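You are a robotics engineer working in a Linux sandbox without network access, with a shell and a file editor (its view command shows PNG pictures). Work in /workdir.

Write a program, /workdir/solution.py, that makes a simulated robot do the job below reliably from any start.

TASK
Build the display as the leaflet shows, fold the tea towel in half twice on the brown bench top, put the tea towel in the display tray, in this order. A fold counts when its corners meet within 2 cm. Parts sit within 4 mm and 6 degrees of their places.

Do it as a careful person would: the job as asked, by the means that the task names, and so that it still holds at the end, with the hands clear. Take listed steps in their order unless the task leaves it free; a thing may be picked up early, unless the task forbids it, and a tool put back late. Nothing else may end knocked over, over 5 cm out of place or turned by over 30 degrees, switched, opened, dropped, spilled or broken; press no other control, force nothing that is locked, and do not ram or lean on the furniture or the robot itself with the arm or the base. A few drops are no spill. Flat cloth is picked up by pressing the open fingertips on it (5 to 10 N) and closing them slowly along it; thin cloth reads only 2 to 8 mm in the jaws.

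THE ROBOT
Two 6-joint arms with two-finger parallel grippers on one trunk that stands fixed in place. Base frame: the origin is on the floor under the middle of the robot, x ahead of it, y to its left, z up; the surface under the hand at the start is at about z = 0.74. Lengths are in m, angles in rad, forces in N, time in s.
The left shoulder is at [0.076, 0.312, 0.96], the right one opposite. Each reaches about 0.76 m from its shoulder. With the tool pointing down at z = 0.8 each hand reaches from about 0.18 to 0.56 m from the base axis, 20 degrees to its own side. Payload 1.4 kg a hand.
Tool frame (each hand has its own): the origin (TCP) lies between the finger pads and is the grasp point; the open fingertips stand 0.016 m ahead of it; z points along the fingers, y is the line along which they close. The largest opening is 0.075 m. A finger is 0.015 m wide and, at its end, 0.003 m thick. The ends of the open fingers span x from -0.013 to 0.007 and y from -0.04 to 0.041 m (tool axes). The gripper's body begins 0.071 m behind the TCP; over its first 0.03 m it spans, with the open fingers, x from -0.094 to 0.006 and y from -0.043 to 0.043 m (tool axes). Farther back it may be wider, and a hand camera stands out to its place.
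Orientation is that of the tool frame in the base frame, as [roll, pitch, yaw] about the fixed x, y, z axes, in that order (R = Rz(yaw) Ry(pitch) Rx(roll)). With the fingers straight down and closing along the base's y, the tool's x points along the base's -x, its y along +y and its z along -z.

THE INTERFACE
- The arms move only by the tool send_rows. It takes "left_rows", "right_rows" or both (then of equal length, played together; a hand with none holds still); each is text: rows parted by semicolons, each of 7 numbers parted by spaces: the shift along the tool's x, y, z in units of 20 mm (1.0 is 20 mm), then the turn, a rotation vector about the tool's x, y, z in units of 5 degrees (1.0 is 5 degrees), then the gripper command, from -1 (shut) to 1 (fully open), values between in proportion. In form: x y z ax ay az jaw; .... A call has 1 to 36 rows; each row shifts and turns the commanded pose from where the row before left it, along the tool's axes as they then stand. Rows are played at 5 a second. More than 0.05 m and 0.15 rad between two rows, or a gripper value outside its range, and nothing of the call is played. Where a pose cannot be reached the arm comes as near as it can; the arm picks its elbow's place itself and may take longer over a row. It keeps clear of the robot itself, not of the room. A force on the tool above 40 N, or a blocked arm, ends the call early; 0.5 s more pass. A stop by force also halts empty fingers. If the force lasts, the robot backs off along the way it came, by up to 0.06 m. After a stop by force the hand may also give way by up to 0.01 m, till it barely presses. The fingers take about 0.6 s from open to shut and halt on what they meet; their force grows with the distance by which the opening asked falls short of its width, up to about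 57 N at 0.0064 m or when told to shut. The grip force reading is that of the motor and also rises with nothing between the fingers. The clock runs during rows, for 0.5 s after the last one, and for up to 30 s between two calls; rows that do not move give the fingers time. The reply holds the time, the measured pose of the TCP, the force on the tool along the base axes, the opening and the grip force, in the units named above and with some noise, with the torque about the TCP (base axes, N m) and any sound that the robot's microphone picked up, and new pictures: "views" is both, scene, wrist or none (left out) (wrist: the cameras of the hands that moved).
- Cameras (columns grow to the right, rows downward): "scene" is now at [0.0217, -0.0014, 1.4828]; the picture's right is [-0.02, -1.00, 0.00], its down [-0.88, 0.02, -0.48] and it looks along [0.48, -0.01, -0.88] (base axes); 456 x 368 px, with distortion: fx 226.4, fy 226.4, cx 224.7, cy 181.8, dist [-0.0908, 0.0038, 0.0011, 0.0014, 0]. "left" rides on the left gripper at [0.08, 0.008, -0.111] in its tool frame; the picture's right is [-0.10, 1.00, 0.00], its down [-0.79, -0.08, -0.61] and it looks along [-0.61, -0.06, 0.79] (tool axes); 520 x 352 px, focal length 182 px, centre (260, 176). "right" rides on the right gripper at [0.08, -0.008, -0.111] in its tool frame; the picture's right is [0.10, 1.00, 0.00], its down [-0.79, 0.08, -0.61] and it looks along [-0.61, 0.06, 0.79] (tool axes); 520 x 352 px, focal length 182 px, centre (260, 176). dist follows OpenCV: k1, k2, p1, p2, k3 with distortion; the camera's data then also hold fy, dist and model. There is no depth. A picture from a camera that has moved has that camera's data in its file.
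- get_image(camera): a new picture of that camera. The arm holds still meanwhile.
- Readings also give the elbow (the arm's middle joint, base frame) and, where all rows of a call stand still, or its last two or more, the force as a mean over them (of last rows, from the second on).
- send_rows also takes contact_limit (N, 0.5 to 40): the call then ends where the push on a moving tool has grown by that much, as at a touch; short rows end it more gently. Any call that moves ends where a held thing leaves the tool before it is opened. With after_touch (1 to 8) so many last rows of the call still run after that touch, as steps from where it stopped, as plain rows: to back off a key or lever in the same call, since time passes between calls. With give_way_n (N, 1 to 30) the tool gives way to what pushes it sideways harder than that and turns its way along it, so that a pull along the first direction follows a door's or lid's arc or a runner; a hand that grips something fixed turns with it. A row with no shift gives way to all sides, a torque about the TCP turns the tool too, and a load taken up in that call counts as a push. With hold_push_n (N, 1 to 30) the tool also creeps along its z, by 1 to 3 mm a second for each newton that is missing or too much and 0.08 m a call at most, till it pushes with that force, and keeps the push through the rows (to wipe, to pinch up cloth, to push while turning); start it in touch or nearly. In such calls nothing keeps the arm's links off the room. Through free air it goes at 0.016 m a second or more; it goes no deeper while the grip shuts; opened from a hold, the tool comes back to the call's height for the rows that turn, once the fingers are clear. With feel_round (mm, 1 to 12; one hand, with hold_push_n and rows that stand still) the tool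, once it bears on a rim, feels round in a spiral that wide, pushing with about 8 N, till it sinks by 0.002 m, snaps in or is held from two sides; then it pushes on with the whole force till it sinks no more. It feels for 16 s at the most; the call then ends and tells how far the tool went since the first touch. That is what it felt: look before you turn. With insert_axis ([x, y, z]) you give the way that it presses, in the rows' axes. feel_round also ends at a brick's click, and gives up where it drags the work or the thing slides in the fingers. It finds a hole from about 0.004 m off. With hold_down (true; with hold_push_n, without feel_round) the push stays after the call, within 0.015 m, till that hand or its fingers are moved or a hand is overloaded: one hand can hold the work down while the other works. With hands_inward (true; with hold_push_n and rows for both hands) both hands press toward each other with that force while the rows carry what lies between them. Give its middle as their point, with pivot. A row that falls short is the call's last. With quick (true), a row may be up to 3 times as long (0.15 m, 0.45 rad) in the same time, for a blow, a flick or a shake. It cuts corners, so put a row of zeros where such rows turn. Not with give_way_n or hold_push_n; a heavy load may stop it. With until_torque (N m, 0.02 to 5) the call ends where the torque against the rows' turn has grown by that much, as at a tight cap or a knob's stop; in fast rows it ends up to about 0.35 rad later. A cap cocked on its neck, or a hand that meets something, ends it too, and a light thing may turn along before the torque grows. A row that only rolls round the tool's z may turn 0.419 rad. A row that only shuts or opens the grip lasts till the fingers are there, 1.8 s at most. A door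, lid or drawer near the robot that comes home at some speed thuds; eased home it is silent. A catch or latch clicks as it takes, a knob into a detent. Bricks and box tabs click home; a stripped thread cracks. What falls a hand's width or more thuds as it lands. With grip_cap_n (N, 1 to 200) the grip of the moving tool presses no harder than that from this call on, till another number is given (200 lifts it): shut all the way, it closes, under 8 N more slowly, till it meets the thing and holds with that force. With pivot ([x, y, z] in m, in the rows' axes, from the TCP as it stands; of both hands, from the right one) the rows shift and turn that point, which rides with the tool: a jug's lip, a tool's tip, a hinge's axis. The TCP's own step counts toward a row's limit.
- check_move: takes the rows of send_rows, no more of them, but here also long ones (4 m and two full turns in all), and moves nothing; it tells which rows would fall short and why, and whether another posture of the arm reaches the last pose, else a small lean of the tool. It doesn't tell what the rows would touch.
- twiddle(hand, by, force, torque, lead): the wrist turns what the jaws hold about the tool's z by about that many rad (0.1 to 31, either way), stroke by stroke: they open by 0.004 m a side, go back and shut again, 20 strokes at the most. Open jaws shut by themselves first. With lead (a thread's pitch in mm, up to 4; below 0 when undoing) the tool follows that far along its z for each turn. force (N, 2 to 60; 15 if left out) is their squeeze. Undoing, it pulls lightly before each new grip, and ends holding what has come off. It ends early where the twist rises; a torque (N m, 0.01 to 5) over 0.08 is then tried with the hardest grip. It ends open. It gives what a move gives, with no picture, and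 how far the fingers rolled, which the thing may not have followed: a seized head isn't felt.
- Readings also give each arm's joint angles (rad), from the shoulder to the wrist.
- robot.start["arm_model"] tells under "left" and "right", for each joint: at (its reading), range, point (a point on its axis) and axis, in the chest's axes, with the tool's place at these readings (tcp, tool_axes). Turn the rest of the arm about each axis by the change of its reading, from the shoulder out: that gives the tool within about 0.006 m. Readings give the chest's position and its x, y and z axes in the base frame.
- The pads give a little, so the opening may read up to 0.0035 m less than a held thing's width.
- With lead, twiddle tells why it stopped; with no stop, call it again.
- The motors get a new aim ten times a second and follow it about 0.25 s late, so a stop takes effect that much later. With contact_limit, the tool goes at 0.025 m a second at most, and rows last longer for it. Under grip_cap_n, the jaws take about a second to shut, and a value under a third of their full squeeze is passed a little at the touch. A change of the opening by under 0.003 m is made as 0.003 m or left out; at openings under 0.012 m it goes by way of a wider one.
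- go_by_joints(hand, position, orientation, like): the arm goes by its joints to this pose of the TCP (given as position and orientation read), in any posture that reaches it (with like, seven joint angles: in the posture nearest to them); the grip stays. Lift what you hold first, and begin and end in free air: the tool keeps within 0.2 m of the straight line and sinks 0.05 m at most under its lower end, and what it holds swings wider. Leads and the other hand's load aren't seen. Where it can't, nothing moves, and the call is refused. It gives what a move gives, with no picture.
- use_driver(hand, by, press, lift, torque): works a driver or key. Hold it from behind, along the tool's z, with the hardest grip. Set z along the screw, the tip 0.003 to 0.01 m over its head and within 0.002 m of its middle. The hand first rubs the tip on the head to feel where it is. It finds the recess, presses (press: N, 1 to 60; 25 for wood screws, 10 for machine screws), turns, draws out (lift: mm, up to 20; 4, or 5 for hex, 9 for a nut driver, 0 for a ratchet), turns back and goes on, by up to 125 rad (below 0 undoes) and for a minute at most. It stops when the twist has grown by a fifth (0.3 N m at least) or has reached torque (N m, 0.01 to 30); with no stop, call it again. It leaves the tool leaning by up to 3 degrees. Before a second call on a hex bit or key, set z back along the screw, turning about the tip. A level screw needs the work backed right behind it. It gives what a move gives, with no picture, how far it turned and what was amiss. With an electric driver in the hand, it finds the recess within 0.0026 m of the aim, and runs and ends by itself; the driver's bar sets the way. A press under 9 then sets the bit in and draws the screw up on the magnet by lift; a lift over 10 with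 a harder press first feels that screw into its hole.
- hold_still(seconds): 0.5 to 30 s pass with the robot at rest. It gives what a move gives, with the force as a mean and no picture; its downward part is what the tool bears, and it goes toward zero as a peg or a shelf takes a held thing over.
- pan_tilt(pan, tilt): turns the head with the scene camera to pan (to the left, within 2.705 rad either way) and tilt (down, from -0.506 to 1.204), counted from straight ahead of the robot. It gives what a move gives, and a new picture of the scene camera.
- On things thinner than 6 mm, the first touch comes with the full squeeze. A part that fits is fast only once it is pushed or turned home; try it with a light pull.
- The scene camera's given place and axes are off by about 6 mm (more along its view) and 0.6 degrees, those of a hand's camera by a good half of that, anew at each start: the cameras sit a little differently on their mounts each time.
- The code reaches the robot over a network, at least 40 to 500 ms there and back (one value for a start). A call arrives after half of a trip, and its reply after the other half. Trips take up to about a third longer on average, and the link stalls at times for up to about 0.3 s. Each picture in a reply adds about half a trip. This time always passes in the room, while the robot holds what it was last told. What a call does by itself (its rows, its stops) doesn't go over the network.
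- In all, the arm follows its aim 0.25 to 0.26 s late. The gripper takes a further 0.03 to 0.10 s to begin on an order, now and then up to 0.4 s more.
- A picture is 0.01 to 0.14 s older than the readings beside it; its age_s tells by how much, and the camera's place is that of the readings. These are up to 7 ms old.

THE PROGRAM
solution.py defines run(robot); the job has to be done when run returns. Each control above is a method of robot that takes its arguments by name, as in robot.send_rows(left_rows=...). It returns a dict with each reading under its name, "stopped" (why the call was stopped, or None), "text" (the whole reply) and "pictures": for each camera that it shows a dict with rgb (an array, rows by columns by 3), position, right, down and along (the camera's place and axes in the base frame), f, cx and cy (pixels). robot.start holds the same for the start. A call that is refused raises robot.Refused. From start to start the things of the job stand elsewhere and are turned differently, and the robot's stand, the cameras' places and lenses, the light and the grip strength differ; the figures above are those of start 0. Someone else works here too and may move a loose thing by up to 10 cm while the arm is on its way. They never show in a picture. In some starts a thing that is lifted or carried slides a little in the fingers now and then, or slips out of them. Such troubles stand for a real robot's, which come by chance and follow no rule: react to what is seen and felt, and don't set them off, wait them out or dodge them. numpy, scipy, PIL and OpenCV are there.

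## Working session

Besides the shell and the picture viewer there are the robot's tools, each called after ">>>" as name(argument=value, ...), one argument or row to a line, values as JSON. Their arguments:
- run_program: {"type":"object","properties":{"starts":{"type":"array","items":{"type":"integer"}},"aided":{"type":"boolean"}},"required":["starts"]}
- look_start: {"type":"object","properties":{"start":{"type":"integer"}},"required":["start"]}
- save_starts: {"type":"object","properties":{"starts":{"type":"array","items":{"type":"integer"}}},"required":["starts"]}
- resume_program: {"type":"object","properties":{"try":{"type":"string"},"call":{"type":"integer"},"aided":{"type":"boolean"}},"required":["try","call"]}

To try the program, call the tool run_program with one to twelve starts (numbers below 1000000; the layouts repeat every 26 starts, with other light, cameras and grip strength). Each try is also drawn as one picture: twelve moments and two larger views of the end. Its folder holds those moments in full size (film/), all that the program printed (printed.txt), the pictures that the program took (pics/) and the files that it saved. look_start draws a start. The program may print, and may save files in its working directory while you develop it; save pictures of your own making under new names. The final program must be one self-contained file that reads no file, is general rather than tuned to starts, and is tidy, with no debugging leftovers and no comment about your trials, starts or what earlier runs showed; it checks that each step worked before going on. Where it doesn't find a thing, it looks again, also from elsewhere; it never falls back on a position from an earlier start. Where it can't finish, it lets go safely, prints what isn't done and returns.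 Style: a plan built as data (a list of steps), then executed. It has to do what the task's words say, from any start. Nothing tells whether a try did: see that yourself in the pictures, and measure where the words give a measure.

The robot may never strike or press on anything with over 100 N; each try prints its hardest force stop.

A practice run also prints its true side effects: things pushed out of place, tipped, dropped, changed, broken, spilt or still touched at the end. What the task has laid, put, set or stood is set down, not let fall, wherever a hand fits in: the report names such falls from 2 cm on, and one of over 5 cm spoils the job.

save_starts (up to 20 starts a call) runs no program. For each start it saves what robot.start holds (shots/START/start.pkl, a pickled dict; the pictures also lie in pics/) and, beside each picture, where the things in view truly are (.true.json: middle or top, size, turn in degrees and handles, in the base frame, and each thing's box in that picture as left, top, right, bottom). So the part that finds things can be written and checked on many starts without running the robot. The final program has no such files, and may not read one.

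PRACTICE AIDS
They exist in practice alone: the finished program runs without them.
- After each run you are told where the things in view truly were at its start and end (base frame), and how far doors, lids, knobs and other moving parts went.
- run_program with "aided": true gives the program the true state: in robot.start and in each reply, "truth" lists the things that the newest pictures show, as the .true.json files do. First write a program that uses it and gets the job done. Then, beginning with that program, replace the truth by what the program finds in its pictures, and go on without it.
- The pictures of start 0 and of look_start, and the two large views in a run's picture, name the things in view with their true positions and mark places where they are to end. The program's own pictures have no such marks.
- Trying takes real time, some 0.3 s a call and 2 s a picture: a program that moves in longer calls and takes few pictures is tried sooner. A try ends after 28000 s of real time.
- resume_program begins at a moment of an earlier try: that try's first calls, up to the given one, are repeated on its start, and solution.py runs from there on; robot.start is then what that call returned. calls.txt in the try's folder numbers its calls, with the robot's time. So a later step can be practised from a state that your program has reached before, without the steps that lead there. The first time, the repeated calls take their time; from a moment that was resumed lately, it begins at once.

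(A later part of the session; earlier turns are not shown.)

```bash
cd /workdir && cp -r src /tmp/src_0020 && cat src/a_kin.py src/c_solid.py src/d_view.py src/e_belief.py
```

```text
from contextlib import suppress
from functools import cache
from itertools import islice, product

import cv2
import numpy as np
from scipy import ndimage
from scipy.spatial import ConvexHull
from scipy.spatial.transform import Rotation

UP = np.array([0.0, 0.0, 1.0])
SIDE = {"left": -1.0, "right": 1.0}
Q_LOW = np.array([-2.583, -1.535, 0.035, -1.535, 0.035, -2.059])
Q_HIGH = np.array([3.019, 2.059, 3.054, 1.535, 3.106, 2.059])
TOOL_AT_ZERO = np.array([[0.0, 0, 1], [0, 1, 0], [-1, 0, 0]])
WRIST_TO_TCP = np.array([0.044, 0.0, 0.1663])
UPPER, FORE, FORE_BEND, WRIST = 0.264, 0.25224, 0.24017, 0.074


def unit(v):
    v = np.asarray(v, float)
    return v / np.linalg.norm(v)


def rot(v):
    return cv2.Rodrigues(np.asarray(v, float))[0]


def rotvec(R):
    return Rotation.from_matrix(R).as_rotvec()


def rx(a):
    c, s = np.cos(a), np.sin(a)
    return np.array([[1, 0, 0], [0, c, -s], [0, s, c]])


def ry(a):
    c, s = np.cos(a), np.sin(a)
    return np.array([[c, 0, s], [0, 1, 0], [-s, 0, c]])


def rz(a):
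    c, s = np.cos(a), np.sin(a)
    return np.array([[c, -s, 0], [s, c, 0], [0, 0, 1]])


def pose(p=(0, 0, 0), R=None):
    T = np.eye(4)
    T[:3, 3] = p
    if R is not None:
        T[:3, :3] = R
    return T


def inv(T):
    return pose(-T[:3, :3].T @ T[:3, 3], T[:3, :3].T)


def apply(T, pts):
    return np.asarray(pts, float) @ T[:3, :3].T + T[:3, 3]


def shifted(T, d):
    return pose(T[:3, 3] + d, T[:3, :3])


def wrap(a):
    return (a + np.pi) % (2 * np.pi) - np.pi


def tool_axes(heading, tilt=0.0):
    """Fingers down, the camera looking along `heading`; `tilt` swings the fingers that way."""
    return rz(heading) @ ry(np.pi / 2 - tilt) @ TOOL_AT_ZERO


def arm_base(side):
    return np.array([0.06, -0.3 * SIDE[side], 0.96])


def links(side, q):
    """Shoulder, elbow, wrist joint, wrist centre and the tool's pose for six joint angles."""
    s = SIDE[side]
    A = rz(s * q[0])
    shoulder = arm_base(side) + A[:, 0] * 0.02
    elbow = shoulder + A @ np.array([np.sin(q[1]), 0, np.cos(q[1])]) * UPPER
    a = q[1] + q[2] - FORE_BEND
    joint = elbow + A @ np.array([np.sin(a), 0, np.cos(a)]) * FORE
    B = A @ ry(q[1] + q[2] + q[3] - np.pi / 2)
    centre = joint + B[:, 0] * WRIST
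    R = B @ rz(-s * (q[4] - np.pi / 2)) @ rx(s * q[5]) @ TOOL_AT_ZERO
    return shoulder, elbow, joint, centre, pose(centre + R @ WRIST_TO_TCP, R)


def fk(side, q):
    return links(side, q)[4]


def ik(side, T):
    """Elbow-up joint angles for a tool pose, or None where the arm is too short."""
    s = SIDE[side]
    R = T[:3, :3]
    w = T[:3, 3] - R @ WRIST_TO_TCP - arm_base(side)
    azimuth = np.arctan2(w[1], w[0])
    M = rz(-azimuth) @ R @ TOOL_AT_ZERO.T
    pitch = np.arctan2(-M[2, 0], M[0, 0])
    yaw = np.arcsin(np.clip(M[1, 0], -1, 1))
    roll = np.arctan2(-M[1, 2], M[1, 1])
    r = np.hypot(w[0], w[1]) - 0.02 - WRIST * np.cos(pitch)
    z = w[2] + WRIST * np.sin(pitch)
    c = (r * r + z * z - UPPER ** 2 - FORE ** 2) / (2 * UPPER * FORE)
    if abs(c) > 1:
        return None
    bend = np.arccos(c)
    q1 = np.arctan2(r, z) - np.arctan2(FORE * np.sin(bend), UPPER + FORE * np.cos(bend))
    q2 = bend + FORE_BEND
    return np.array([s * azimuth, q1, q2, pitch + np.pi / 2 - q1 - q2, np.pi / 2 - s * yaw, s * roll])


def blend(A, B, t):
    R = rot(rotvec(B[:3, :3] @ A[:3, :3].T) * t) @ A[:3, :3]
    return pose(A[:3, 3] + (B[:3, 3] - A[:3, 3]) * t, R)


def gap(A, B):
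    """Distance and angle between two poses."""
    return np.linalg.norm(A[:3, 3] - B[:3, 3]), np.linalg.norm(rotvec(A[:3, :3].T @ B[:3, :3]))


def line(A, B, stride=0.025, turn=0.1):
    d, a = gap(A, B)
    n = max(1, int(np.ceil(max(d / stride, a / turn))))
    return [blend(A, B, (k + 1) / n) for k in range(n)]


def heading_of(v):
    return np.arctan2(v[1], v[0])


class Solid:
    """A convex body, given by its corners."""

    def __init__(self, corners):
        self.corners = np.asarray(corners, float)
        hull = ConvexHull(self.corners)
        self.planes = np.unique(hull.equations.round(6) + 0.0, axis=0)
        self.edges = [self.corners[np.delete(face, k)] for i, face in enumerate(hull.simplices)
                      for k, j in enumerate(hull.neighbors[i])
                      if j > i and hull.equations[i, :3] @ hull.equations[j, :3] < 0.999]
        self.skin = np.vstack([np.linspace(a, b, 2 + min(30, int(np.linalg.norm(b - a) / 0.008))) for a, b in self.edges])
        self.middle = (self.corners.min(0) + self.corners.max(0)) / 2
        self.radius = np.linalg.norm(self.corners - self.middle, axis=1).max()

    def distance(self, P):
        return (P @ self.planes[:, :3].T + self.planes[:, 3]).max(-1)

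    def hides(self, eye, P, grow):
        """Which points lie in or behind this body, grown a little, as seen from the eye."""
        start = self.planes[:, :3] @ eye + self.planes[:, 3] - grow
        slope = (P - eye) @ self.planes[:, :3].T
        cut = -start / np.where(np.abs(slope) < 1e-12, 1e-12, slope)
        enter = np.where(slope < 0, cut, 0).max(1)
        leave = np.where(slope >= 0, cut, 1).min(1)
        return np.maximum(enter, 0) < np.minimum(leave, 1)


def slabs(*layers):
    """The hull of rectangles, each given as (x0, x1, y0, y1, z)."""
    return Solid([[x, y, z] for x0, x1, y0, y1, z in layers for x in (x0, x1) for y in (y0, y1)])


def box(x, y, z0, z1):
    return slabs((-x / 2, x / 2, -y / 2, y / 2, z0), (-x / 2, x / 2, -y / 2, y / 2, z1))


def frame_along(a, b):
    """A pose at a whose z axis points to b."""
    z = unit(np.subtract(b, a))
    x = unit(np.cross([0, 1, 0] if abs(z[1]) < 0.9 else [1, 0, 0], z))
    return pose(a, np.column_stack([x, np.cross(z, x), z]))


def rod(a, b, radius, sides=8):
    angles = (np.arange(sides) + 0.5) * 2 * np.pi / sides
    ring = radius * np.c_[np.cos(angles), np.sin(angles), 0 * angles]
    return Solid(apply(frame_along(a, b), np.r_[ring, ring + UP * np.linalg.norm(np.subtract(b, a))]))


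def placed(solids, T):
    return [(solid, T) for solid in solids]


def clearance(first, second, enough=0.03):
    """The least distance between two lists of placed solids, counted up to `enough`."""
    if not first or not second:
        return enough
    A, B = ([(apply(T, s.middle), s.radius) for s, T in group] for group in (first, second))
    apart = np.linalg.norm(np.array([c for c, _ in A])[:, None] - np.array([c for c, _ in B]), axis=2)
    apart -= np.array([r for _, r in A])[:, None] + np.array([r for _, r in B])
    least = enough
    for i, j in zip(*np.nonzero(apart < enough)):
        (a, Ta), (b, Tb) = first[i], second[j]
        D = inv(Tb) @ Ta
        if b.distance(apply(D, a.middle)) - a.radius < least:
            least = min(least, b.distance(apply(D, a.skin)).min(), a.distance(apply(inv(D), b.skin)).min())
    return least


def slide_path(start, goal, corners, outlines, margin):
    """Poses that slide a body with these corners toward a goal, swerving round others as seen from above."""
    ways, path, shift = np.array([rz(angle)[0] for angle in np.radians(np.arange(0, 360, 3))]), [start], np.zeros(3)
    for k, T in enumerate(line(start, goal, 0.012, 0.06) + [goal] * 20):
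        shift *= max(0, 1 - 0.007 / (np.linalg.norm(shift) + 1e-9))
        for outline in outlines * 2:
            needs = (outline @ ways.T).max(0) - ((apply(T, corners) + shift) @ ways.T).min(0) + min(margin, 0.005 * k)
            shift += ways[needs.argmin()] * max(0, needs.min())
        if sum(gap(path[-1], shifted(T, shift))) > 0.003:
            path.append(shifted(T, shift))
    return path


FINGER = [slabs((-0.005, 0.005, 0, 0.003, 0.016), (-0.052, 0.005, 0, 0.014, -0.034), (-0.052, 0.005, 0, 0.022, -0.066)),
          slabs((-0.052, -0.040, 0, 0.014, -0.034), (-0.094, -0.040, 0, 0.024, -0.052), (-0.094, 0.005, 0, 0.024, -0.069))]
FINGERS = {1: FINGER, -1: [Solid(s.corners * [1, -1, 1]) for s in FINGER]}
PALM = [slabs((-0.092, 0.002, -0.042, 0.042, -0.061), (-0.088, -0.004, -0.042, 0.042, -0.088)),
        slabs((-0.095, -0.060, -0.016, 0.016, -0.090), (-0.095, -0.060, -0.016, 0.016, -0.112)),
        rod([-0.044, 0, -0.088], [-0.044, 0, -0.200], 0.032, 10)]
LENS = {side: [rod([0.075, -0.008 * s, -0.105], [0.093, -0.008 * s, -0.128], 0.017, 6),
               rod([-0.02, 0, -0.125], [0.085, -0.008 * s, -0.118], 0.005, 4)] for side, s in SIDE.items()}
UPPER_ARM = rod([0, 0, -0.03], [0, 0, UPPER + 0.03], 0.05, 6)
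FOREARM = rod([0, 0, -0.03], [0, 0, FORE + 0.03], 0.045, 6)
WRIST_MOTOR = slabs((-WRIST - 0.03, 0.032, -0.036, 0.036, 0.028), (-0.035, 0.032, -0.032, 0.032, 0.098))


def fingers(T, width):
    return [(s, T @ pose([0, sign * width / 2, 0])) for sign in FINGERS for s in FINGERS[sign]]


def hand_solids(side, T, width):
    return fingers(T, width) + placed(PALM + LENS[side], T)


def link_solids(side, q):
    shoulder, elbow, joint, centre, _ = links(side, q)
    wrist = pose(centre, rz(SIDE[side] * q[0]) @ ry(q[1] + q[2] + q[3] - np.pi / 2))
    return [(WRIST_MOTOR, wrist), (FOREARM, frame_along(elbow, joint)), (UPPER_ARM, frame_along(shoulder, elbow))]


# Colours against the bench's own, as means and widths of blueness, pinkness and log brightness.
COLOURS = {
    "bench": ((0.02, 0.0, 0.03), (0.09, 0.04, 0.22)),
    "pine": ((-0.04, -0.17, 0.42), (0.10, 0.06, 0.22)),
    "khaki": ((0.27, -0.10, 0.35), (0.08, 0.04, 0.25)),
    "cream": ((0.50, -0.03, 0.65), (0.11, 0.05, 0.28)),
    "green": ((0.60, -0.16, -0.28), (0.12, 0.06, 0.35)),
    "dark wood": ((-0.13, 0.0, -0.67), (0.13, 0.07, 0.2)),
    "pink": ((0.05, 0.85, -0.15), (0.2, 0.3, 0.35)),
    "blue": ((0.95, 0.10, 0.35), (0.22, 0.08, 0.3)),
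    "grey": ((0.52, 0.02, -0.6), (0.12, 0.05, 0.35)),
}


def sample(image, uv):
    """Bilinear samples of an image at an array of pixels."""
    flat = np.asarray(uv, np.float32).reshape(-1, 2)
    grid = np.r_[flat, np.zeros((512 - len(flat) % 512, 2), np.float32)].reshape(-1, 512, 2)
    out = cv2.remap(image, grid, None, cv2.INTER_LINEAR, borderMode=cv2.BORDER_REPLICATE)
    return out.reshape((-1,) + image.shape[2:])[:len(flat)].reshape(uv.shape[:-1] + image.shape[2:])


def stated_pose(picture):
    axes = np.array([picture["right"], picture["down"], picture["along"]], float).T
    return pose(picture["position"], Rotation.from_matrix(axes).as_matrix())


class View:
    """A picture with the lens that took it and the frame of its camera."""

    def __init__(self, picture, camera):
        self.rgb = np.asarray(picture["rgb"], np.float32)
        self.height, self.width = self.rgb.shape[:2]
        self.camera = camera
        self.f = np.array([picture["f"], picture.get("fy", picture["f"])], float)
        self.centre = np.array([picture["cx"], picture["cy"]], float) - 0.5
        self.dist = np.asarray(picture.get("dist", np.zeros(5)), float)
        self.slopes, self.tints, self.shades = {}, {}, None

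    @property
    def T(self):
        return self.camera.T

    def pixels(self, P):
        """Pixels of points given in the camera's frame."""
        xy = np.where(P[..., 2:] > 0.01, P[..., :2] / np.maximum(P[..., 2:], 0.01), 9.0)
        if self.dist.any():
            k1, k2, p1, p2, k3 = self.dist
            x, y = xy[..., 0], xy[..., 1]
            r2 = np.minimum(x * x + y * y, 3.0)
            k = 1 + r2 * (k1 + r2 * (k2 + r2 * k3))
            xy = np.stack([x * k + 2 * p1 * x * y + p2 * (r2 + 2 * x * x),
                           y * k + p1 * (r2 + 2 * y * y) + 2 * p2 * x * y], -1)
        return xy * self.f + self.centre

    def project(self, P):
        return self.pixels(apply(inv(self.T), P))

    def on_level(self, uv, z):
        """Where the rays through these pixels meet a level plane."""
        K = np.array([[self.f[0], 0, self.centre[0]], [0, self.f[1], self.centre[1]], [0, 0, 1]])
        xy = cv2.undistortPoints(np.asarray(uv, float).reshape(-1, 1, 2), K, self.dist).reshape(-1, 2)
        T = self.T
        d = np.c_[xy, np.ones(len(xy))] @ T[:3, :3].T
        return T[:3, 3] + d * ((z - T[2, 3]) / np.minimum(d[:, 2], -1e-3))[:, None]

    def shows(self, uv, border=3):
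        return ((uv > border) & (uv < np.array([self.width, self.height]) - 1 - border)).all(-1)

    def across(self, P, tangents):
        """Pixels of edge points in the camera's frame, and the edges' normals in the picture."""
        uv = self.pixels(P)
        t = self.pixels(P + tangents * 1e-3) - uv
        t /= np.linalg.norm(t, axis=-1, keepdims=True) + 1e-9
        return uv, np.stack([-t[..., 1], t[..., 0]], -1)

    def contrast(self, uv, normals, blur):
        """How fast the colour changes along and across the normals, per pixel."""
        if blur not in self.slopes:
            smooth = cv2.GaussianBlur(self.rgb, (0, 0), blur)
            self.slopes[blur] = [cv2.Sobel(smooth, cv2.CV_32F, dx, 1 - dx, ksize=1) / 2 for dx in (1, 0)]
        gx, gy = (sample(g, uv) for g in self.slopes[blur])
        nx, ny = normals[..., :1], normals[..., 1:]
        return np.linalg.norm(gx * nx + gy * ny, axis=-1), np.linalg.norm(gx * ny - gy * nx, axis=-1)

    def tones(self):
        """Blueness, pinkness and log brightness of each pixel against the bench's."""
        if self.shades is None:
            r, g, b = np.moveaxis(np.log(cv2.GaussianBlur(self.rgb, (0, 0), 0.7) + 4), -1, 0)
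            tones = np.dstack([b - r, r + b - 2 * g, g])
            uv = self.project(lattice((0.2, 0.9), (-0.7, 0.7), (BENCH_Z, BENCH_Z), (70, 140, 1)))
            seen = sample(tones, uv[self.shows(uv)])
            wood = np.array([-0.73, -0.01, 4.55], np.float32)
            for width in (0.09, 0.06):
                brown = (np.abs(seen - wood) < (0.22, width, 0.7)).all(1)
                if brown.sum() > 40:
                    wood = np.median(seen[brown], 0)
            self.shades = tones - wood
        return self.shades

    def tint(self, colour):
        """For each pixel, how likely it has this colour rather than another."""
        if not self.tints:
            odds = {name: (1 + (((self.tones() - np.float32(mean)) / np.float32(width)) ** 2).sum(-1) / 8) ** -5.5
                    for name, (mean, width) in COLOURS.items()}
            total = sum(odds.values()) + 0.004
            self.tints = {name: value / total for name, value in odds.items()}
        return self.tints[colour]


def step(d):
    """The pose of a small shift and turn."""
    return pose(d[:3], rot(d[3:]))


def twist_map(T):
    """Turns a small shift and turn in a frame's own axes into a twist in the base frame."""
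    R = T[:3, :3]
    return np.block([[R, np.cross(T[:3, 3], R.T).T], [np.zeros((3, 3)), R]])


def spread(mm, degrees):
    """A covariance from standard deviations along and about the three axes."""
    return np.diag(np.r_[np.ones(3) * mm / 1000, np.ones(3) * np.radians(degrees)] ** 2)


class Frame:
    """A pose that hangs on a parent frame and is known up to six small errors."""

    def __init__(self, belief, parent, local, doubt):
        self.belief, self.parent, self.local = belief, parent, local
        self.slot = belief.enrol(self)
        belief.forget(self, doubt)

    @property
    def T(self):
        return self.parent.T @ self.local if self.parent else self.local

    def twist(self):
        J = self.parent.twist() if self.parent else np.zeros((6, len(self.belief.cov)))
        J[:, self.slot] += twist_map(self.T)
        return J

    def nudge(self, d):
        self.local = self.local @ step(d)

    def reset(self, parent, T, doubt):
        self.parent, self.local = parent, inv(parent.T) @ T if parent else T
        self.belief.forget(self, doubt)


class Joints(Frame):
    """The tool's frame as the joints give it; its six errors are their offsets."""

    def __init__(self, belief, side, q):
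        self.side, self.q = side, q
        base = Frame(belief, None, pose(), spread(15, 0.05))
        super().__init__(belief, base, np.zeros(6), np.diag(np.radians([0.25, 1, 1.7, 3, 1.2, 2.5]) ** 2))
        belief.assume(np.linalg.solve(twist_map(self.T), self.twist())[:3], 0.003)

    @property
    def T(self):
        return self.parent.T @ fk(self.side, self.q + self.local)

    def twist(self):
        J, back = self.parent.twist(), inv(self.T)
        for k in range(6):
            D = self.parent.T @ fk(self.side, self.q + self.local + np.eye(6)[k] * 1e-6) @ back
            J[:, self.slot.start + k] = np.r_[D[:3, 3], D[2, 1], D[0, 2], D[1, 0]] / 1e-6
        return J

    def nudge(self, d):
        self.local = self.local + d


def edge_errors(view, C, points, uv, normals):
    """How far model points miss their measured edges, and how that changes with the model's pose."""
    P = apply(C, points)
    here = view.pixels(P)
    slide = np.stack([((view.pixels(P + C[:3, k] * 1e-5) - here) * normals).sum(1) / 1e-5 for k in range(3)], 1)
    return ((uv - here) * normals).sum(1), np.c_[slide, np.cross(points, slide)]


class Belief:
    """One Gaussian over the errors of all frames: arms, cameras and things."""

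    def __init__(self):
        self.frames, self.cov = [], np.zeros((0, 0))

    def enrol(self, frame):
        self.frames.append(frame)
        self.cov = np.pad(self.cov, (0, 6))
        return slice(len(self.cov) - 6, len(self.cov))

    def forget(self, frame, doubt, keep=0.0):
        """Keeps only a share of what is known about a frame's own error, and adds doubt."""
        self.cov[frame.slot] *= keep
        self.cov[:, frame.slot] *= keep
        self.cov[frame.slot, frame.slot] += doubt

    def assume(self, A, sigma):
        """Takes it that the errors, weighed by the rows of A, cancel to within sigma."""
        PA = self.cov @ A.T
        self.cov = self.cov - PA @ np.linalg.solve(A @ PA + np.eye(len(A)) * sigma ** 2, PA.T)

    def lever(self, frame, other):
        """How the errors move a frame against another one, in its own axes."""
        return np.linalg.solve(twist_map(frame.T), frame.twist() - other.twist())

    def between(self, frame, other):
        A = self.lever(frame, other)
        return A @ self.cov @ A.T

    def fuse(self, view, frame, match, limit=np.inf):
        """Takes measured edges in, unless they surprise by more than the limit."""
        before = [f.local for f in self.frames]
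        prior, x = np.linalg.inv(self.cov), np.zeros(len(self.cov))
        for _ in range(4):
            r, G = edge_errors(view, inv(view.T) @ frame.T, match.points, match.uv, match.normals)
            A, W = self.lever(frame, view.camera), match.weights[:, None]
            H = prior + A.T @ (G.T @ (G * W)) @ A
            dx = np.linalg.solve(H, A.T @ ((G * W).T @ r) - prior @ x)
            x += dx
            for f in self.frames:
                f.nudge(dx[f.slot])
        self.surprise = x @ prior @ x
        if not self.surprise < limit:
            for f, local in zip(self.frames, before):
                f.local = local
            return False
        cov = np.linalg.inv(H)
        self.cov = (cov + cov.T) / 2
        return True
```

```bash
cd /workdir && B=1 python3 t121.py 048 055 056 057 058 059 060 061 062 2>&1 | tail -130 | cut -c1-170
```

```text
048:156 F1  1,0 -3,2       w[2.1 3.2, 3.2 2.8] | F2 W32 h30 a30  -27,-8 1,9 -26,-15 2,3          | S W12 h10 a9  -3,-8 -5,0 -4,-5 -6,3          
048:158 F1  1,14 -21,12    w[2.0 1.7, 3.4 2.0] | F2 W37 h36 a36  1,12 6,36 -16,-18 -11,5         | S W35 h33 a33  15,24 9,32 -6,0 -12,7          
048:161 F1  0,5 -20,-6     w[1.9 2.2, 3.3 3.0] | F2 W31 h30 a30  -17,7 6,27 -21,-21 2,-1         | S W27 h26 a26  -3,8 16,21 2,-7 21,5           
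048:166 F1  9,0 -3,1       w[2.0 2.8, 2.8 3.1] | F2 W18 h19 a19  -17,-8 -1,0 -14,-6 2,2          | S W14 h11 a10  4,-9 -3,-7 1,2 -6,4            
048:168 F1  1,2 -4,1       w[2.2 2.9, 3.2 2.9] | F2 W25 h23 a23  -14,-2 2,12 -16,-17 0,-2        | S W16 h13 a12  1,-5 -10,-7 1,-2 -10,-4        
048:175 F1  4,-2 -3,-2     w[1.9 2.1, 3.0 2.9] | F2 W19 h19 a19  -19,1 -4,9 -14,-6 1,2           | S W21 h18 a17  -11,-2 -16,7 4,-12 -1,-3       
048:183 F1  6,-2 5,0       w[3.5 4.0, 2.2 3.2] | F2 W21 h21 a16  -14,-8 -5,-9 -9,-6 0,-7         | S W21 h21 a17  -14,-10 -3,-4 -9,-13 2,-7      
048:186 F1  3,2 -4,2       w[]
048:189 F1  6,2 -2,2       w[2.0 2.6, 2.9 2.6] | F2 W18 h16 a16  -15,-4 3,7 -15,-1 3,10          | S W13 h10 a10  -5,-1 2,2 -5,7 2,10            
048:196 F1  2,2 -2,4       w[2.1 2.3, 3.4 3.6] | F2 W34 h33 a33  -27,-11 -1,9 -24,-22 2,-1       | S W49 h48 a48  -38,-11 4,18 -38,-29 4,0       
048:202 F1  3,12 -23,12    w[2.0 2.2, 3.2 4.0] | F2 W37 h36 a36  -13,11 10,35 -19,-15 4,8        | S W31 h30 a30  1,12 -2,30 12,-3 9,13          
048:207 F1  4,3 -3,3       w[2.0 2.6, 3.0 3.0] | F2 W24 h23 a23  -20,-3 1,9 -20,-11 1,1          | S W24 h24 a23  -21,-10 -9,3 -14,-8 -2,5       
055:156 F1  7,3 -5,4      i15 w[1.8 7.3] | F2 W13 h13 a13  -11,-7 -7,-2 -3,-2 1,3         
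055:158 F1  2,12 -21,10   i27 w[6.5 3.7] | F2 W37 h36 a36  -33,-15 -8,14 -24,-27 1,2      
055:161 F1  -3,0 -15,-1   i21 w[5.2 2.6] | F2 W44 h45 a32  -4,20 6,31 2,13 12,24          
055:166 F1  7,4 -2,5      i11 w[2.2 5.3] | F2 W23 h23 a20  -8,3 -5,2 -5,19 -2,18          
055:168 F1  -2,2 1,1      i16 w[3.6 2.5] | F2 W25 h24 a17  -6,9 -16,6 3,-13 -7,-16        
055:175 F1  0,1 -3,0      i16 w[1.9 2.4] | F2 W22 h19 a14  -8,5 -14,3 10,-1 4,-3          
055:183 F1  -3,2 -3,1     i18 w[3.2 4.5] | F2 W19 h17 a12  -5,5 -3,12 0,-11 2,-4          
055:186 F1  0,2 -6,1      i22 w[0.0 0.0, 0.0 3.1, 6.2 8.0] | F2 W45 h45 a45  18,11 -45,-3 37,7 -26,-7       
055:189 F1  -2,0 -4,0     i18 w[2.0 3.3] | F2 W111 h111 a89  -36,81 -21,39 -25,62 -10,20    
055:196 F1  7,4 0,6       i11 w[6.7 6.7] | F2 W16 h16 a13  -12,-6 -8,-2 -3,-10 1,-6       
055:202 F1  7,-1 5,-1     i13 w[0.0 6.8, 0.6 8.4, 0.0 7.6, 3.6 2.2] | F2 W263 h262 a204  24,-184 -114,-169 -9,-62 -148,-48
055:207 F1  -1,0 2,0      i15 w[2.0 1.7] | F2 W34 h33 a33  -22,17 6,20 -33,-1 -5,2        
056:156 F1  4,1 1,1       i13 w[7.7 4.6, 74.9 3.2] | F2 W34 h34 a34  -10,9 -2,-17 -3,34 5,7          | S W20 h20 a20  4,-2 -8,1 20,-2 8,1            
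056:158 F1  1,12 -20,12    w[]
056:161 F1  0,6 -19,6     i17 w[5.9 3.3, 74.7 3.0] | F2 W22 h22 a22  -13,5 -2,-11 -7,21 4,4          | S W11 h11 a9  -5,-8 -6,-3 5,-4 4,1           
056:166 F1  8,-2 -3,-1    i13 w[2.8 2.0, 67.8 3.4] | F2 W21 h21 a16  -12,2 -16,0 7,12 3,10           | S W42 h42 a42  6,-13 -21,9 36,-21 9,1         
056:168 F1  -1,5 -14,5    i17 w[4.3 2.2, 74.9 9.0] | F2 W21 h21 a21  -6,-3 -2,-21 0,17 4,-1          | S W25 h25 a24  -3,-3 -16,7 19,-15 6,-5        
056:175 F1  2,-3 2,-1     i10 w[3.2 2.1, 75.0 4.0] | F2 W37 h37 a36  -13,9 -1,-1 22,22 34,11         | S W41 h41 a38  -3,4 -4,13 38,-1 37,8          
056:183 F1  -4,11 -24,11  i22 w[4.5 3.0, 75.0 4.2] | F2 W28 h28 a28  -13,-4 -1,-28 -6,19 6,-5        | S W21 h22 a22  -11,0 -9,-20 2,9 4,-11         
056:186 F1  1,0 -4,0      i16 w[8.3 2.1] | F2 W73 h73 a71  3,2 1,-16 -68,20 -70,2         
056:189 F1  0,-3 3,-5     i11 w[6.6 3.1] | F2 W136 h137 a120  -64,96 9,120 14,15 87,39       
056:196 F1  7,1 -5,1      i14 w[4.6 2.1, 67.8 3.6] | F2 W30 h29 a25  -3,-3 -4,-15 4,25 3,13          | S W20 h19 a16  -8,0 -7,-4 2,16 3,12           
056:202 F1  3,0 -1,0      i13 w[3.6 2.2, 67.6 11.0] | F2 W19 h19 a17  -7,1 -4,-12 3,17 6,4            | S W24 h24 a24  0,-7 -12,6 20,-13 8,0          
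056:207 F1  -29,-47 90,157  w[]
057:156 F1  -1,-6 -7,-6   i16 w[3.5 2.1, 10.1 4.9] | F2 W38 h37 a37  1,-5 -21,-5 -6,24 -28,24        | S W44 h45 a45  1,-3 -32,31 15,-5 -18,28       
057:159 F1  1,-3 -1,-3    i12 w[2.7 2.2, 9.5 3.8] | F2 W49 h49 a49  24,-1 -43,-7 44,21 -23,14       | S W77 h77 a77  31,-15 -21,-5 77,1 24,11       
057:161 F1  3,-8 4,-7     i8 w[6.7 8.5, 9.6 7.0] | F2 W26 h26 a21  7,5 -2,6 8,19 -1,20             | S W55 h56 a56  47,-24 -7,10 53,-18 -1,16      
057:166 F1  1,-5 5,-4     i12 w[2.5 7.6, 10.4 5.9] | F2 W27 h27 a27  -10,9 -12,-10 3,27 1,8          | S W25 h26 a25  2,5 -14,2 24,-8 8,-11          
057:168 F1  2,-4 4,-4     i9 w[4.3 3.2, 10.1 4.3] | F2 W56 h57 a42  -10,11 -16,33 -4,20 -10,41      | S W42 h42 a42  7,3 -36,22 15,0 -28,19         
057:175 F1  1,-5 -1,-5    i21 w[0.0 1.9, 0.0 1.9, 1.4 3.8] | F2 W266 h265 a212  -88,193 53,168 4,-55 146,-80   
057:183 F1  -1,-7 -2,-7   i13 w[3.2 4.6, 10.2 2.4] | F2 W42 h41 a41  7,-2 -22,-3 -7,20 -36,19        | S W41 h41 a41  4,-5 -19,31 0,-2 -23,34        
057:186 F1  -2,-4 3,-4    i13 w[2.9 5.8, 10.1 2.6] | F2 W43 h43 a43  1,2 -3,-15 -27,33 -31,16        | S W32 h32 a32  3,4 -7,1 -17,20 -27,17         
057:189 F1  -2,-4 -2,-6   i12 w[0.0 2.9, 7.5 7.5, 9.5 7.7] | F2 W29 h28 a28  -11,9 -4,-13 -2,28 5,5          | S W11 h11 a10  -3,5 -7,0 8,6 4,1              
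057:196 F1  -1,-6 -2,-7   i15 w[2.7 2.1, 10.1 3.4] | F2 W39 h39 a39  -2,7 -4,-17 0,39 -2,15          | S W19 h19 a19  10,-2 -6,3 19,4 3,9            
057:202 F1  -3,-8 -2,-9   i15 w[3.0 7.0, 9.2 6.6] | F2 W45 h45 a41  6,-2 -6,-20 -19,36 -31,17       | S W29 h29 a24  14,-6 -6,-16 -3,18 -23,8       
057:207 F1  -116,-93 9,-89  w[2.0 2.3]
058:156 F1  -2,7 -17,7    i21 w[7.0 2.8, 74.9 14.0] | F2 W23 h22 a20  -8,-1 -2,-16 -1,20 5,5          | S W19 h19 a14  -1,-6 -6,-12 12,8 7,2          
058:159  w[]
058:161 F1  -4,4 -21,5    i21 w[4.4 3.0, 68.1 1.9] | F2 W28 h27 a26  -10,-2 -1,-21 -7,25 2,6         | S W176 h175 a163  16,-32 4,-15 135,-91 123,-74   
058:166 F1  2,-6 4,-5     i13 w[2.5 2.2, 67.5 5.6] | F2 W25 h25 a23  -9,0 -5,-12 1,23 5,10           | S W29 h29 a29  11,-16 -10,0 28,-9 7,7         
058:168 F1  62,-22 3,-4   i3 w[3.6 2.9, 67.7 6.1] | F2 W58 h59 a57  -3,4 -17,-7 54,18 40,6          | S W160 h154 a154  0,9 -13,-31 142,-44 129,-85    
058:175 F1  1,11 -24,9    i22 w[2.7 3.5, 67.4 5.6] | F2 W27 h27 a22  -10,-10 -2,-22 -4,16 4,4        | S W92 h84 a78  3,-30 5,-4 56,-54 58,-28       
058:183 F1  -2,-1 0,0     i6 w[3.2 1.9] | F2 W58 h58 a58  18,15 -22,-10 -15,7 -55,-18    
058:186 F1  -2,-5 5,-5    i0 w[7.2 3.4, 0.0 63.0] | F2 W53 h52 a52  30,28 -17,8 -5,21 -52,1        
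058:189 F1  -3,-3 3,-4    i1 w[1.3 7.3] | F2 W183 h182 a127  24,83 -28,124 -5,55 -57,96     
058:196 F1  0,6 -16,5     i0 w[1.9 2.9] | F2 W269 h268 a225  36,-54 94,-204 -94,180 -36,30  
058:202 F1  -1,-4 2,-4    i6 w[]
058:207 F1  -2,-3 -1,-2   i6 w[]
059:260  w[]
059:263  w[]
059:265  w[]
059:268  w[]
059:272  w[]
059:279  w[]
059:287  w[]
059:292  w[]
059:296  w[]
059:300  w[]
059:308  w[]
059:311  w[]
060:156 F1  4,-6 8,-5     i9 w[3.2 5.9, 68.3 7.7] | F2 W21 h21 a16  -13,10 -9,3 -1,15 3,7           | S W30 h29 a29  0,-2 -18,23 20,-19 2,6         
060:159 F1  1,-4 5,-6     i10 w[1.9 1.9, 67.5 3.5] | F2 W28 h28 a20  8,-15 -7,-17 16,12 1,10         | S W79 h79 a79  14,-34 -32,28 52,-59 6,4       
060:161 F1  1,-11 9,-10   i8 w[3.7 1.9, 75.1 5.6] | F2 W54 h53 a53  13,-1 -19,9 -10,22 -42,33       | S W41 h40 a40  31,-19 -23,26 25,-18 -29,27    
060:166 F1  1,-5 0,-4     i14 w[2.5 5.9, 67.8 8.4] | F2 W31 h30 a23  -6,-5 -5,-12 11,20 12,13        | S W33 h33 a33  3,-12 -14,7 30,-14 13,5        
060:168 F1  0,-8 4,-8     i12 w[2.2 2.2, 74.9 10.1] | F2 W25 h25 a20  -16,5 -19,-6 -2,19 -5,7         | S W30 h29 a27  -3,-2 -22,5 23,-15 4,-8        
060:175 F1  1,-4 -2,-5    i13 w[6.1 2.1, 75.0 3.5] | F2 W26 h25 a25  -10,5 -6,-16 -1,25 3,4          | S W24 h24 a24  2,-5 -11,-3 23,-5 10,-3        
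060:183 F1  25,24 -34,25  i8 w[7.5 6.7, 67.4 4.2] | F2 W58 h57 a57  -29,0 25,-25 -8,-9 46,-34       | S W65 h65 a65  -21,8 6,-3 15,-38 42,-49       
060:186 F1  0,-4 3,-4     i12 w[1.6 2.6] | F2 W142 h142 a123  -51,112 -44,94 53,15 60,-3     
060:189 F1  2,-5 -2,-5    i15 w[1.8 2.0, 74.8 3.3] | F2 W42 h42 a26  -4,-26 -15,-11 15,11 4,26       | S W38 h37 a37  -5,-29 -28,18 31,-20 8,27      
060:196 F1  1,-4 -2,-4    i15 w[6.3 5.7, 75.0 8.6] | F2 W17 h17 a16  -4,-1 -2,-16 0,16 2,1           | S W19 h20 a16  -1,-11 -5,-8 13,-10 9,-7       
060:202 F1  2,-5 1,-6     i14 w[3.4 5.4, 68.0 7.6] | F2 W13 h13 a13  0,1 -10,-8 -2,9 -12,0           | S W31 h31 a31  12,-16 -17,5 22,-22 -7,-1      
060:207 F1  0,-6 1,-6     i11 w[1.7 2.0, 74.9 4.0] | F2 W42 h41 a38  9,-37 3,-24 -1,3 -7,16          | S W32 h32 a32  -3,-32 -4,-10 -4,-6 -5,15      
061:156 F1  -2,7 -19,6    i21 w[7.0 3.5, 5.9 2.1] | F2 W19 h18 a18  -8,1 3,18 -8,-7 3,9             | S W19 h17 a17  -3,1 7,16 -6,-4 4,10           
061:159 F1  112,-6 107,-4  w[]
061:161 F1  4,-6 0,-4     i10 w[7.8 3.7, 3.0 8.9] | F2 W12 h10 a8  -7,-1 -5,3 -4,-7 -2,-3          | S W28 h25 a25  -4,-6 -5,2 -5,-25 -6,-17       
061:162 F1  -4,-6 1,-5    i15 w[2.1 2.3, 3.2 3.2] | F2 W20 h17 a17  -14,1 -3,13 -14,-9 -3,3         | S W15 h12 a12  -10,-7 -3,4 -9,-7 -2,4         
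061:168 F1  1,-8 6,-7     i7 w[6.8 5.4, 3.6 4.3] | F2 W22 h22 a20  -19,-7 -16,-2 -3,-10 0,-5       | S W24 h23 a23  -17,-15 -17,-5 4,-14 4,-4      
061:175 F1  3,-7 7,-6     i9 w[1.9 2.2, 3.4 7.4] | F2 W36 h37 a37  -30,21 -6,2 -22,13 2,-5         | S W29 h26 a26  13,11 -16,2 26,5 -3,-4         
061:183 F1  0,-5 1,-5     i13 w[2.2 5.4, 7.4 3.4] | F2 W41 h41 a40  -5,10 0,7 -40,2 -35,-1          | S W13 h12 a12  1,8 -12,-1 8,1 -5,-8           
061:186 F1  0,-5 6,-7     i12 w[3.9 2.9, 3.9 3.0] | F2 W22 h20 a14  -10,4 -14,1 10,3 6,0            | S W14 h13 a12  -12,-3 -9,-6 -3,1 0,-2         
061:189 F1  0,-7 2,-6     i13 w[2.2 2.9, 3.1 8.6] | F2 W11 h9 a9  -6,7 -3,3 1,6 4,2               | S W16 h13 a13  3,8 -11,4 10,8 -4,4            
061:196 F1  -3,4 -17,6    i22 w[2.9 2.7, 3.6 2.1] | F2 W26 h26 a21  -13,16 4,19 -4,7 13,10          | S W113 h113 a113  10,3 -31,27 78,-82 36,-58      
061:202 F1  -1,-6 5,-6    i12 w[2.0 2.6, 4.0 4.8] | F2 W18 h18 a18  2,18 -4,0 8,13 2,-5             | S W51 h49 a49  9,17 -23,0 48,11 16,-5         
061:207 F1  -1,-4 -1,-4   i13 w[5.9 2.6, 3.6 4.0] | F2 W18 h18 a14  -13,4 -4,8 -7,6 2,10            | S W16 h16 a13  -8,3 -4,7 0,8 4,12             
062:312 F1  3,-4 -2,-4    i15 w[7.4 6.8, 4.0 3.2] | F2 W13 h10 a9  -8,-3 -6,0 -2,5 0,8            
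062:313 F1  1,-4 -2,-5    i15 w[6.4 6.4, 4.1 2.9] | F2 W15 h14 a11  -10,-1 -5,4 -5,6 0,11          
062:315 F1  1,-3 -3,-4    i14 w[2.2 6.5] | F2 W19 h15 a15  -13,-3 -2,4 -12,-9 -1,-2       
062:317 F1  -3,-8 -4,-8   i17 w[5.6 2.2, 4.3 6.1] | F2 W22 h20 a20  -5,14 11,17 -16,0 0,2          
062:319 F1  0,-6 -3,-5    i14 w[1.5 2.2, 6.0 2.5] | F2 W40 h40 a40  -37,16 -13,7 -18,11 6,3        
062:320 F1  1,-4 -2,-5    i13 w[2.0 3.4, 4.2 2.8] | F2 W18 h14 a14  -13,-3 -1,7 -8,-12 4,-2        
062:324 F1  -1,-7 -1,-7   i14 w[4.7 4.6, 3.8 3.8] | F2 W26 h25 a25  12,10 -7,8 -6,5 -25,3          
062:326 F1  -1,-6 0,-6    i13 w[2.1 2.5, 5.1 7.6] | F2 W28 h26 a17  -13,2 -10,5 7,-15 10,-11       
062:331 F1  1,-3 -3,-3    i15 w[7.3 2.6, 4.7 3.9] | F2 W15 h12 a12  -9,5 0,12 -9,-6 0,1            
062:332 F1  1,-6 4,-6     i11 w[2.3 6.5, 8.4 4.2] | F2 W17 h17 a12  -10,-6 -7,-8 -4,-5 -1,-7       
062:334 F1  1,-6 1,-5     i13 w[2.1 2.5, 4.3 4.3] | F2 W29 h27 a23  -7,4 -23,-1 20,8 4,3           
062:337 F1  6,0 4,1       i5 w[1.7 2.9, 2.1 3.6] | F2 W19 h18 a17  -13,-9 0,-1 -9,-15 4,-6        
F2 88 ok 3D/all/adj/centre [22 23 32 53] median [-10.   2.  -4.   0.  -4.   8.   2.   3.] mad [ 7. 10.  7. 15. 10. 18.  5.  9.]
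S 56 ok 3D/all/adj/centre [17 17 18 38] median [ 0. -4. -9.  2. 12. -6.  4.  2.] mad [ 8. 10.  9. 10. 18. 13.  9. 10.]
F2 corner medians [-6.  6. -1. -1.  4. -2.  4.  1.] mad [ 6. 10.  6. 14.  5.  6.  4.  7.]
 unbias 0 23 16 of 88 [  9.  10.  10.  12.  13.  13.  14.  14.  15.  16.  16.  17.  17.  17.  17.  18.  18.  18.  18.  19.  19.  19.  19.  20.  20.  21.  21.  21.  21.  2
  25.  26.  26.  26.  27.  27.  27.  27.  28.  28.  28.  29.  30.  30.  30.  33.  33.  34.  36.  36.  36.  37.  37.  37.  39.  40.  41.  41.  41.  42.  43.  45.  45.  45.
  58.  59.  73. 111. 137. 142. 182. 262. 265. 268.]
 unbias 0.5 28 23 of 88 [  6.   8.   9.  11.  11.  12.  12.  13.  13.  15.  15.  16.  16.  16.  17.  17.  17.  17.  17.  17.  17.  17.  18.  18.  18.  18.  18.  19.  20. 
  24.  24.  24.  25.  25.  25.  25.  25.  26.  26.  27.  28.  29.  30.  31.  31.  31.  31.  33.  35.  35.  36.  36.  37.  37.  37.  39.  39.  40.  42.  42.  43.  43.  46.
  58.  59.  76. 105. 134. 141. 177. 263. 265. 268.]
 unbias 1 29 21 of 88 [  7.   8.   8.   8.  10.  12.  13.  13.  14.  14.  14.  15.  15.  15.  15.  16.  16.  16.  17.  17.  17.  18.  18.  18.  19.  19.  19.  19.  20.  2
  23.  24.  24.  24.  25.  25.  25.  25.  25.  26.  26.  26.  27.  27.  29.  29.  29.  30.  32.  32.  34.  35.  36.  37.  37.  39.  39.  40.  40.  42.  42.  44.  46.  46.
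  60.  60.  78. 100. 131. 140. 173. 264. 265. 269.]
S corner medians [ 4. -4. -9.  4.  2.  0.  5.  1.] mad [11. 11. 10.  8.  6.  7.  7.  6.]
 unbias 0 17 12 of 56 [ 10.  10.  11.  11.  11.  12.  12.  13.  13.  13.  16.  17.  18.  19.  19.  19.  20.  20.  21.  22.  23.  24.  24.  24.  25.  25.  26.  26.  26.  2
  37.  40.  41.  41.  42.  42.  45.  48.  49.  56.  65.  77.  79.  84. 113. 154. 175.]
 unbias 0.5 22 17 of 56 [  7.  10.  11.  11.  13.  13.  13.  14.  14.  15.  16.  16.  16.  16.  16.  17.  17.  18.  18.  19.  19.  20.  21.  22.  22.  22.  22.  22.  24. 
  35.  36.  36.  37.  40.  41.  42.  44.  51.  52.  64.  71.  71.  82. 106. 153. 173.]
 unbias 1 20 18 of 56 [  9.   9.  10.  11.  12.  13.  14.  14.  15.  15.  15.  16.  16.  16.  17.  17.  17.  17.  18.  18.  21.  21.  21.  21.  22.  22.  22.  22.  23.  2
  36.  36.  40.  41.  41.  41.  42.  42.  52.  55.  63.  64.  65.  79.  99. 152. 170.]
```

```bash
cd /workdir && B=1 python3 t121.py 063 2>&1 | head -12 | cut -c1-170; cat t117.py; F=2 python3 t117.py 063 2>&1 | cut -c1-200 | head -60
```

```text
063:156 F1  3,-6 7,-6     i7 w[3.2 6.3, 8.0 2.4] | F2 W22 h21 a18  -16,-8 -9,-10 -7,-4 0,-6        | S W28 h28 a22  14,-3 8,1 16,-15 10,-11        
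063:159 F1  6,0 6,0       i7 w[2.7 3.0, 2.2 3.0] | F2 W21 h21 a21  -19,-8 0,-6 -17,-5 2,-3         | S W25 h22 a22  15,-6 -9,-5 20,-10 -4,-9       
063:161 F1  1,-7 0,-7     i13 w[2.2 3.3, 4.4 2.6] | F2 W34 h32 a24  -9,-3 -22,2 23,-5 10,0          | S W55 h53 a41  -12,-12 -19,2 41,-5 34,9       
063:162 F1  1,-7 3,-4     i12 w[3.4 2.9, 7.6 2.7] | F2 W34 h34 a34  12,0 -13,3 -9,-8 -34,-5         | S W26 h26 a26  10,1 -16,-2 1,-5 -25,-8        
063:168 F1  2,-2 -1,-3     w[2.5 7.6, 4.3 2.9] | F2 W12 h10 a10  -10,2 -1,2 -8,0 1,0             | S W18 h17 a13  -3,-13 -8,-3 2,3 -3,13         
063:175 F1  2,-3 -4,-4    i15 w[7.5 6.9, 3.7 4.2] | F2 W59 h58 a47  6,47 -1,27 12,30 5,10           | S W81 h81 a60  24,46 -2,31 48,36 22,20        
063:183 F1  2,-5 3,-4     i11 w[1.9 5.8, 9.9 5.1] | F2 W15 h15 a15  -15,2 -10,-5 -4,-1 1,-8         | S W32 h32 a29  -3,-5 -15,-6 29,-2 17,-3       
063:186 F1  0,-6 3,-6     i13 w[6.4 8.1, 3.9 2.7] | F2 W20 h20 a20  -19,6 -5,11 -7,1 7,6            | S W64 h63 a55  6,20 1,9 32,45 27,34           
063:189 F1  -1,-5 -1,-4   i15 w[2.0 2.6, 5.3 7.5] | F2 W25 h23 a18  -9,16 -4,12 5,11 10,8           | S W31 h30 a20  7,19 5,12 18,8 16,2            
063:196 F1  1,-6 0,-6     i10 w[5.9 6.9, 3.6 3.6] | F2 W13 h13 a13  -13,-2 -3,3 -8,-1 2,4           | S W37 h22 a22  0,-5 9,0 12,3 21,8             
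063:202 F1  3,-6 7,-6     i8 w[2.2 3.2, 2.8 1.8] | F2 W12 h9 a7  -5,-5 -3,-6 0,3 2,2             | S W90 h90 a90  -21,-14 -61,-66 18,1 -21,-51   
063:207 F1  0,-8 6,-8     i10 w[2.0 2.3, 2.6 6.6] | F2 W17 h17 a17  -9,-1 -14,-9 5,-3 0,-11         | S W24 h23 a19  -6,-5 -12,-15 10,-8 4,-18      
from ov import *
for r in sys.argv[1:]:
  for d in sorted(glob.glob('runs/%s_*'%r)):
    try: L=pickle.load(open(d+'/log.pkl','rb'))
    except Exception: continue
    out=[];seen=set()
    for e in L:
        for x in e['notes']:
            if not isinstance(x,str) and x[0]==int(os.environ.get('F',1)) and x[1] not in seen:
                t=[t for t in e['truth'] or [] if t['name']=='tea towel']
                if not t: continue
                seen.add(x[1]);C=np.array(t[0]['own_corners'])*1000;G=x[3];C=C@G[:3,:3]
                out.append('%s: %d,%d/%d,%d'%(x[1],*(C[0]-C[1])[[0,1]],*(C[3]-C[2])[[0,1]]) if x[0] else '%s: %d,%d/%d,%d'%(x[1],*(C[0]-C[3])[[0,1]],*(C[1]-C[2])[[0,1]]))
    if out: print(d[5:].replace('_start',':'),' '.join(out))
063:156 down: 5,4/0,6 shut: -1,11/1,7 2: 29,11/28,9 open: -16,15/-9,11
063:159 down: 17,8/-1,2 shut: 4,7/1,2 2: 83,33/56,21 open: -20,11/4,8
063:161 down: -24,6/-10,0 shut: -11,11/-3,3 2: 49,-27/38,-38 open: -40,6/-35,-7
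063:162 down: 8,10/33,7 shut: 3,12/25,8 2: 60,-15/26,0 open: -2,4/24,9
063:168 down: 6,1/-1,0 shut: 1,0/4,0 2: 73,-6/84,-25 open: -2,-2/2,-14
063:175 down: -24,-32/-7,-8 shut: -34,-34/0,-6 2: 27,-31/68,-2 open: -48,-34/-23,-19
063:183 down: 2,0/0,8 shut: -3,0/4,10 2: 12,7/38,2 open: -28,5/-16,4
063:186 down: 2,-1/-7,-4 shut: -9,10/-24,6 2: 26,-41/17,-41 open: -40,-39/-34,-28
063:189 down: -8,-11/-12,-6 shut: -10,-10/-16,-7 2: 13,0/5,-2 open: -20,-7/-16,-1
063:196 down: 5,3/-2,-3 shut: 0,4/1,-1 2: 25,1/14,-6 open: -12,-2/-22,-9
063:202 down: 0,1/-2,2 shut: -9,7/-7,4 2: -10,-4/22,36 open: -19,0/21,50
063:207 down: -7,2/0,10 shut: 0,7/0,11 2: 20,18/9,21 open: -9,9/-2,19
```

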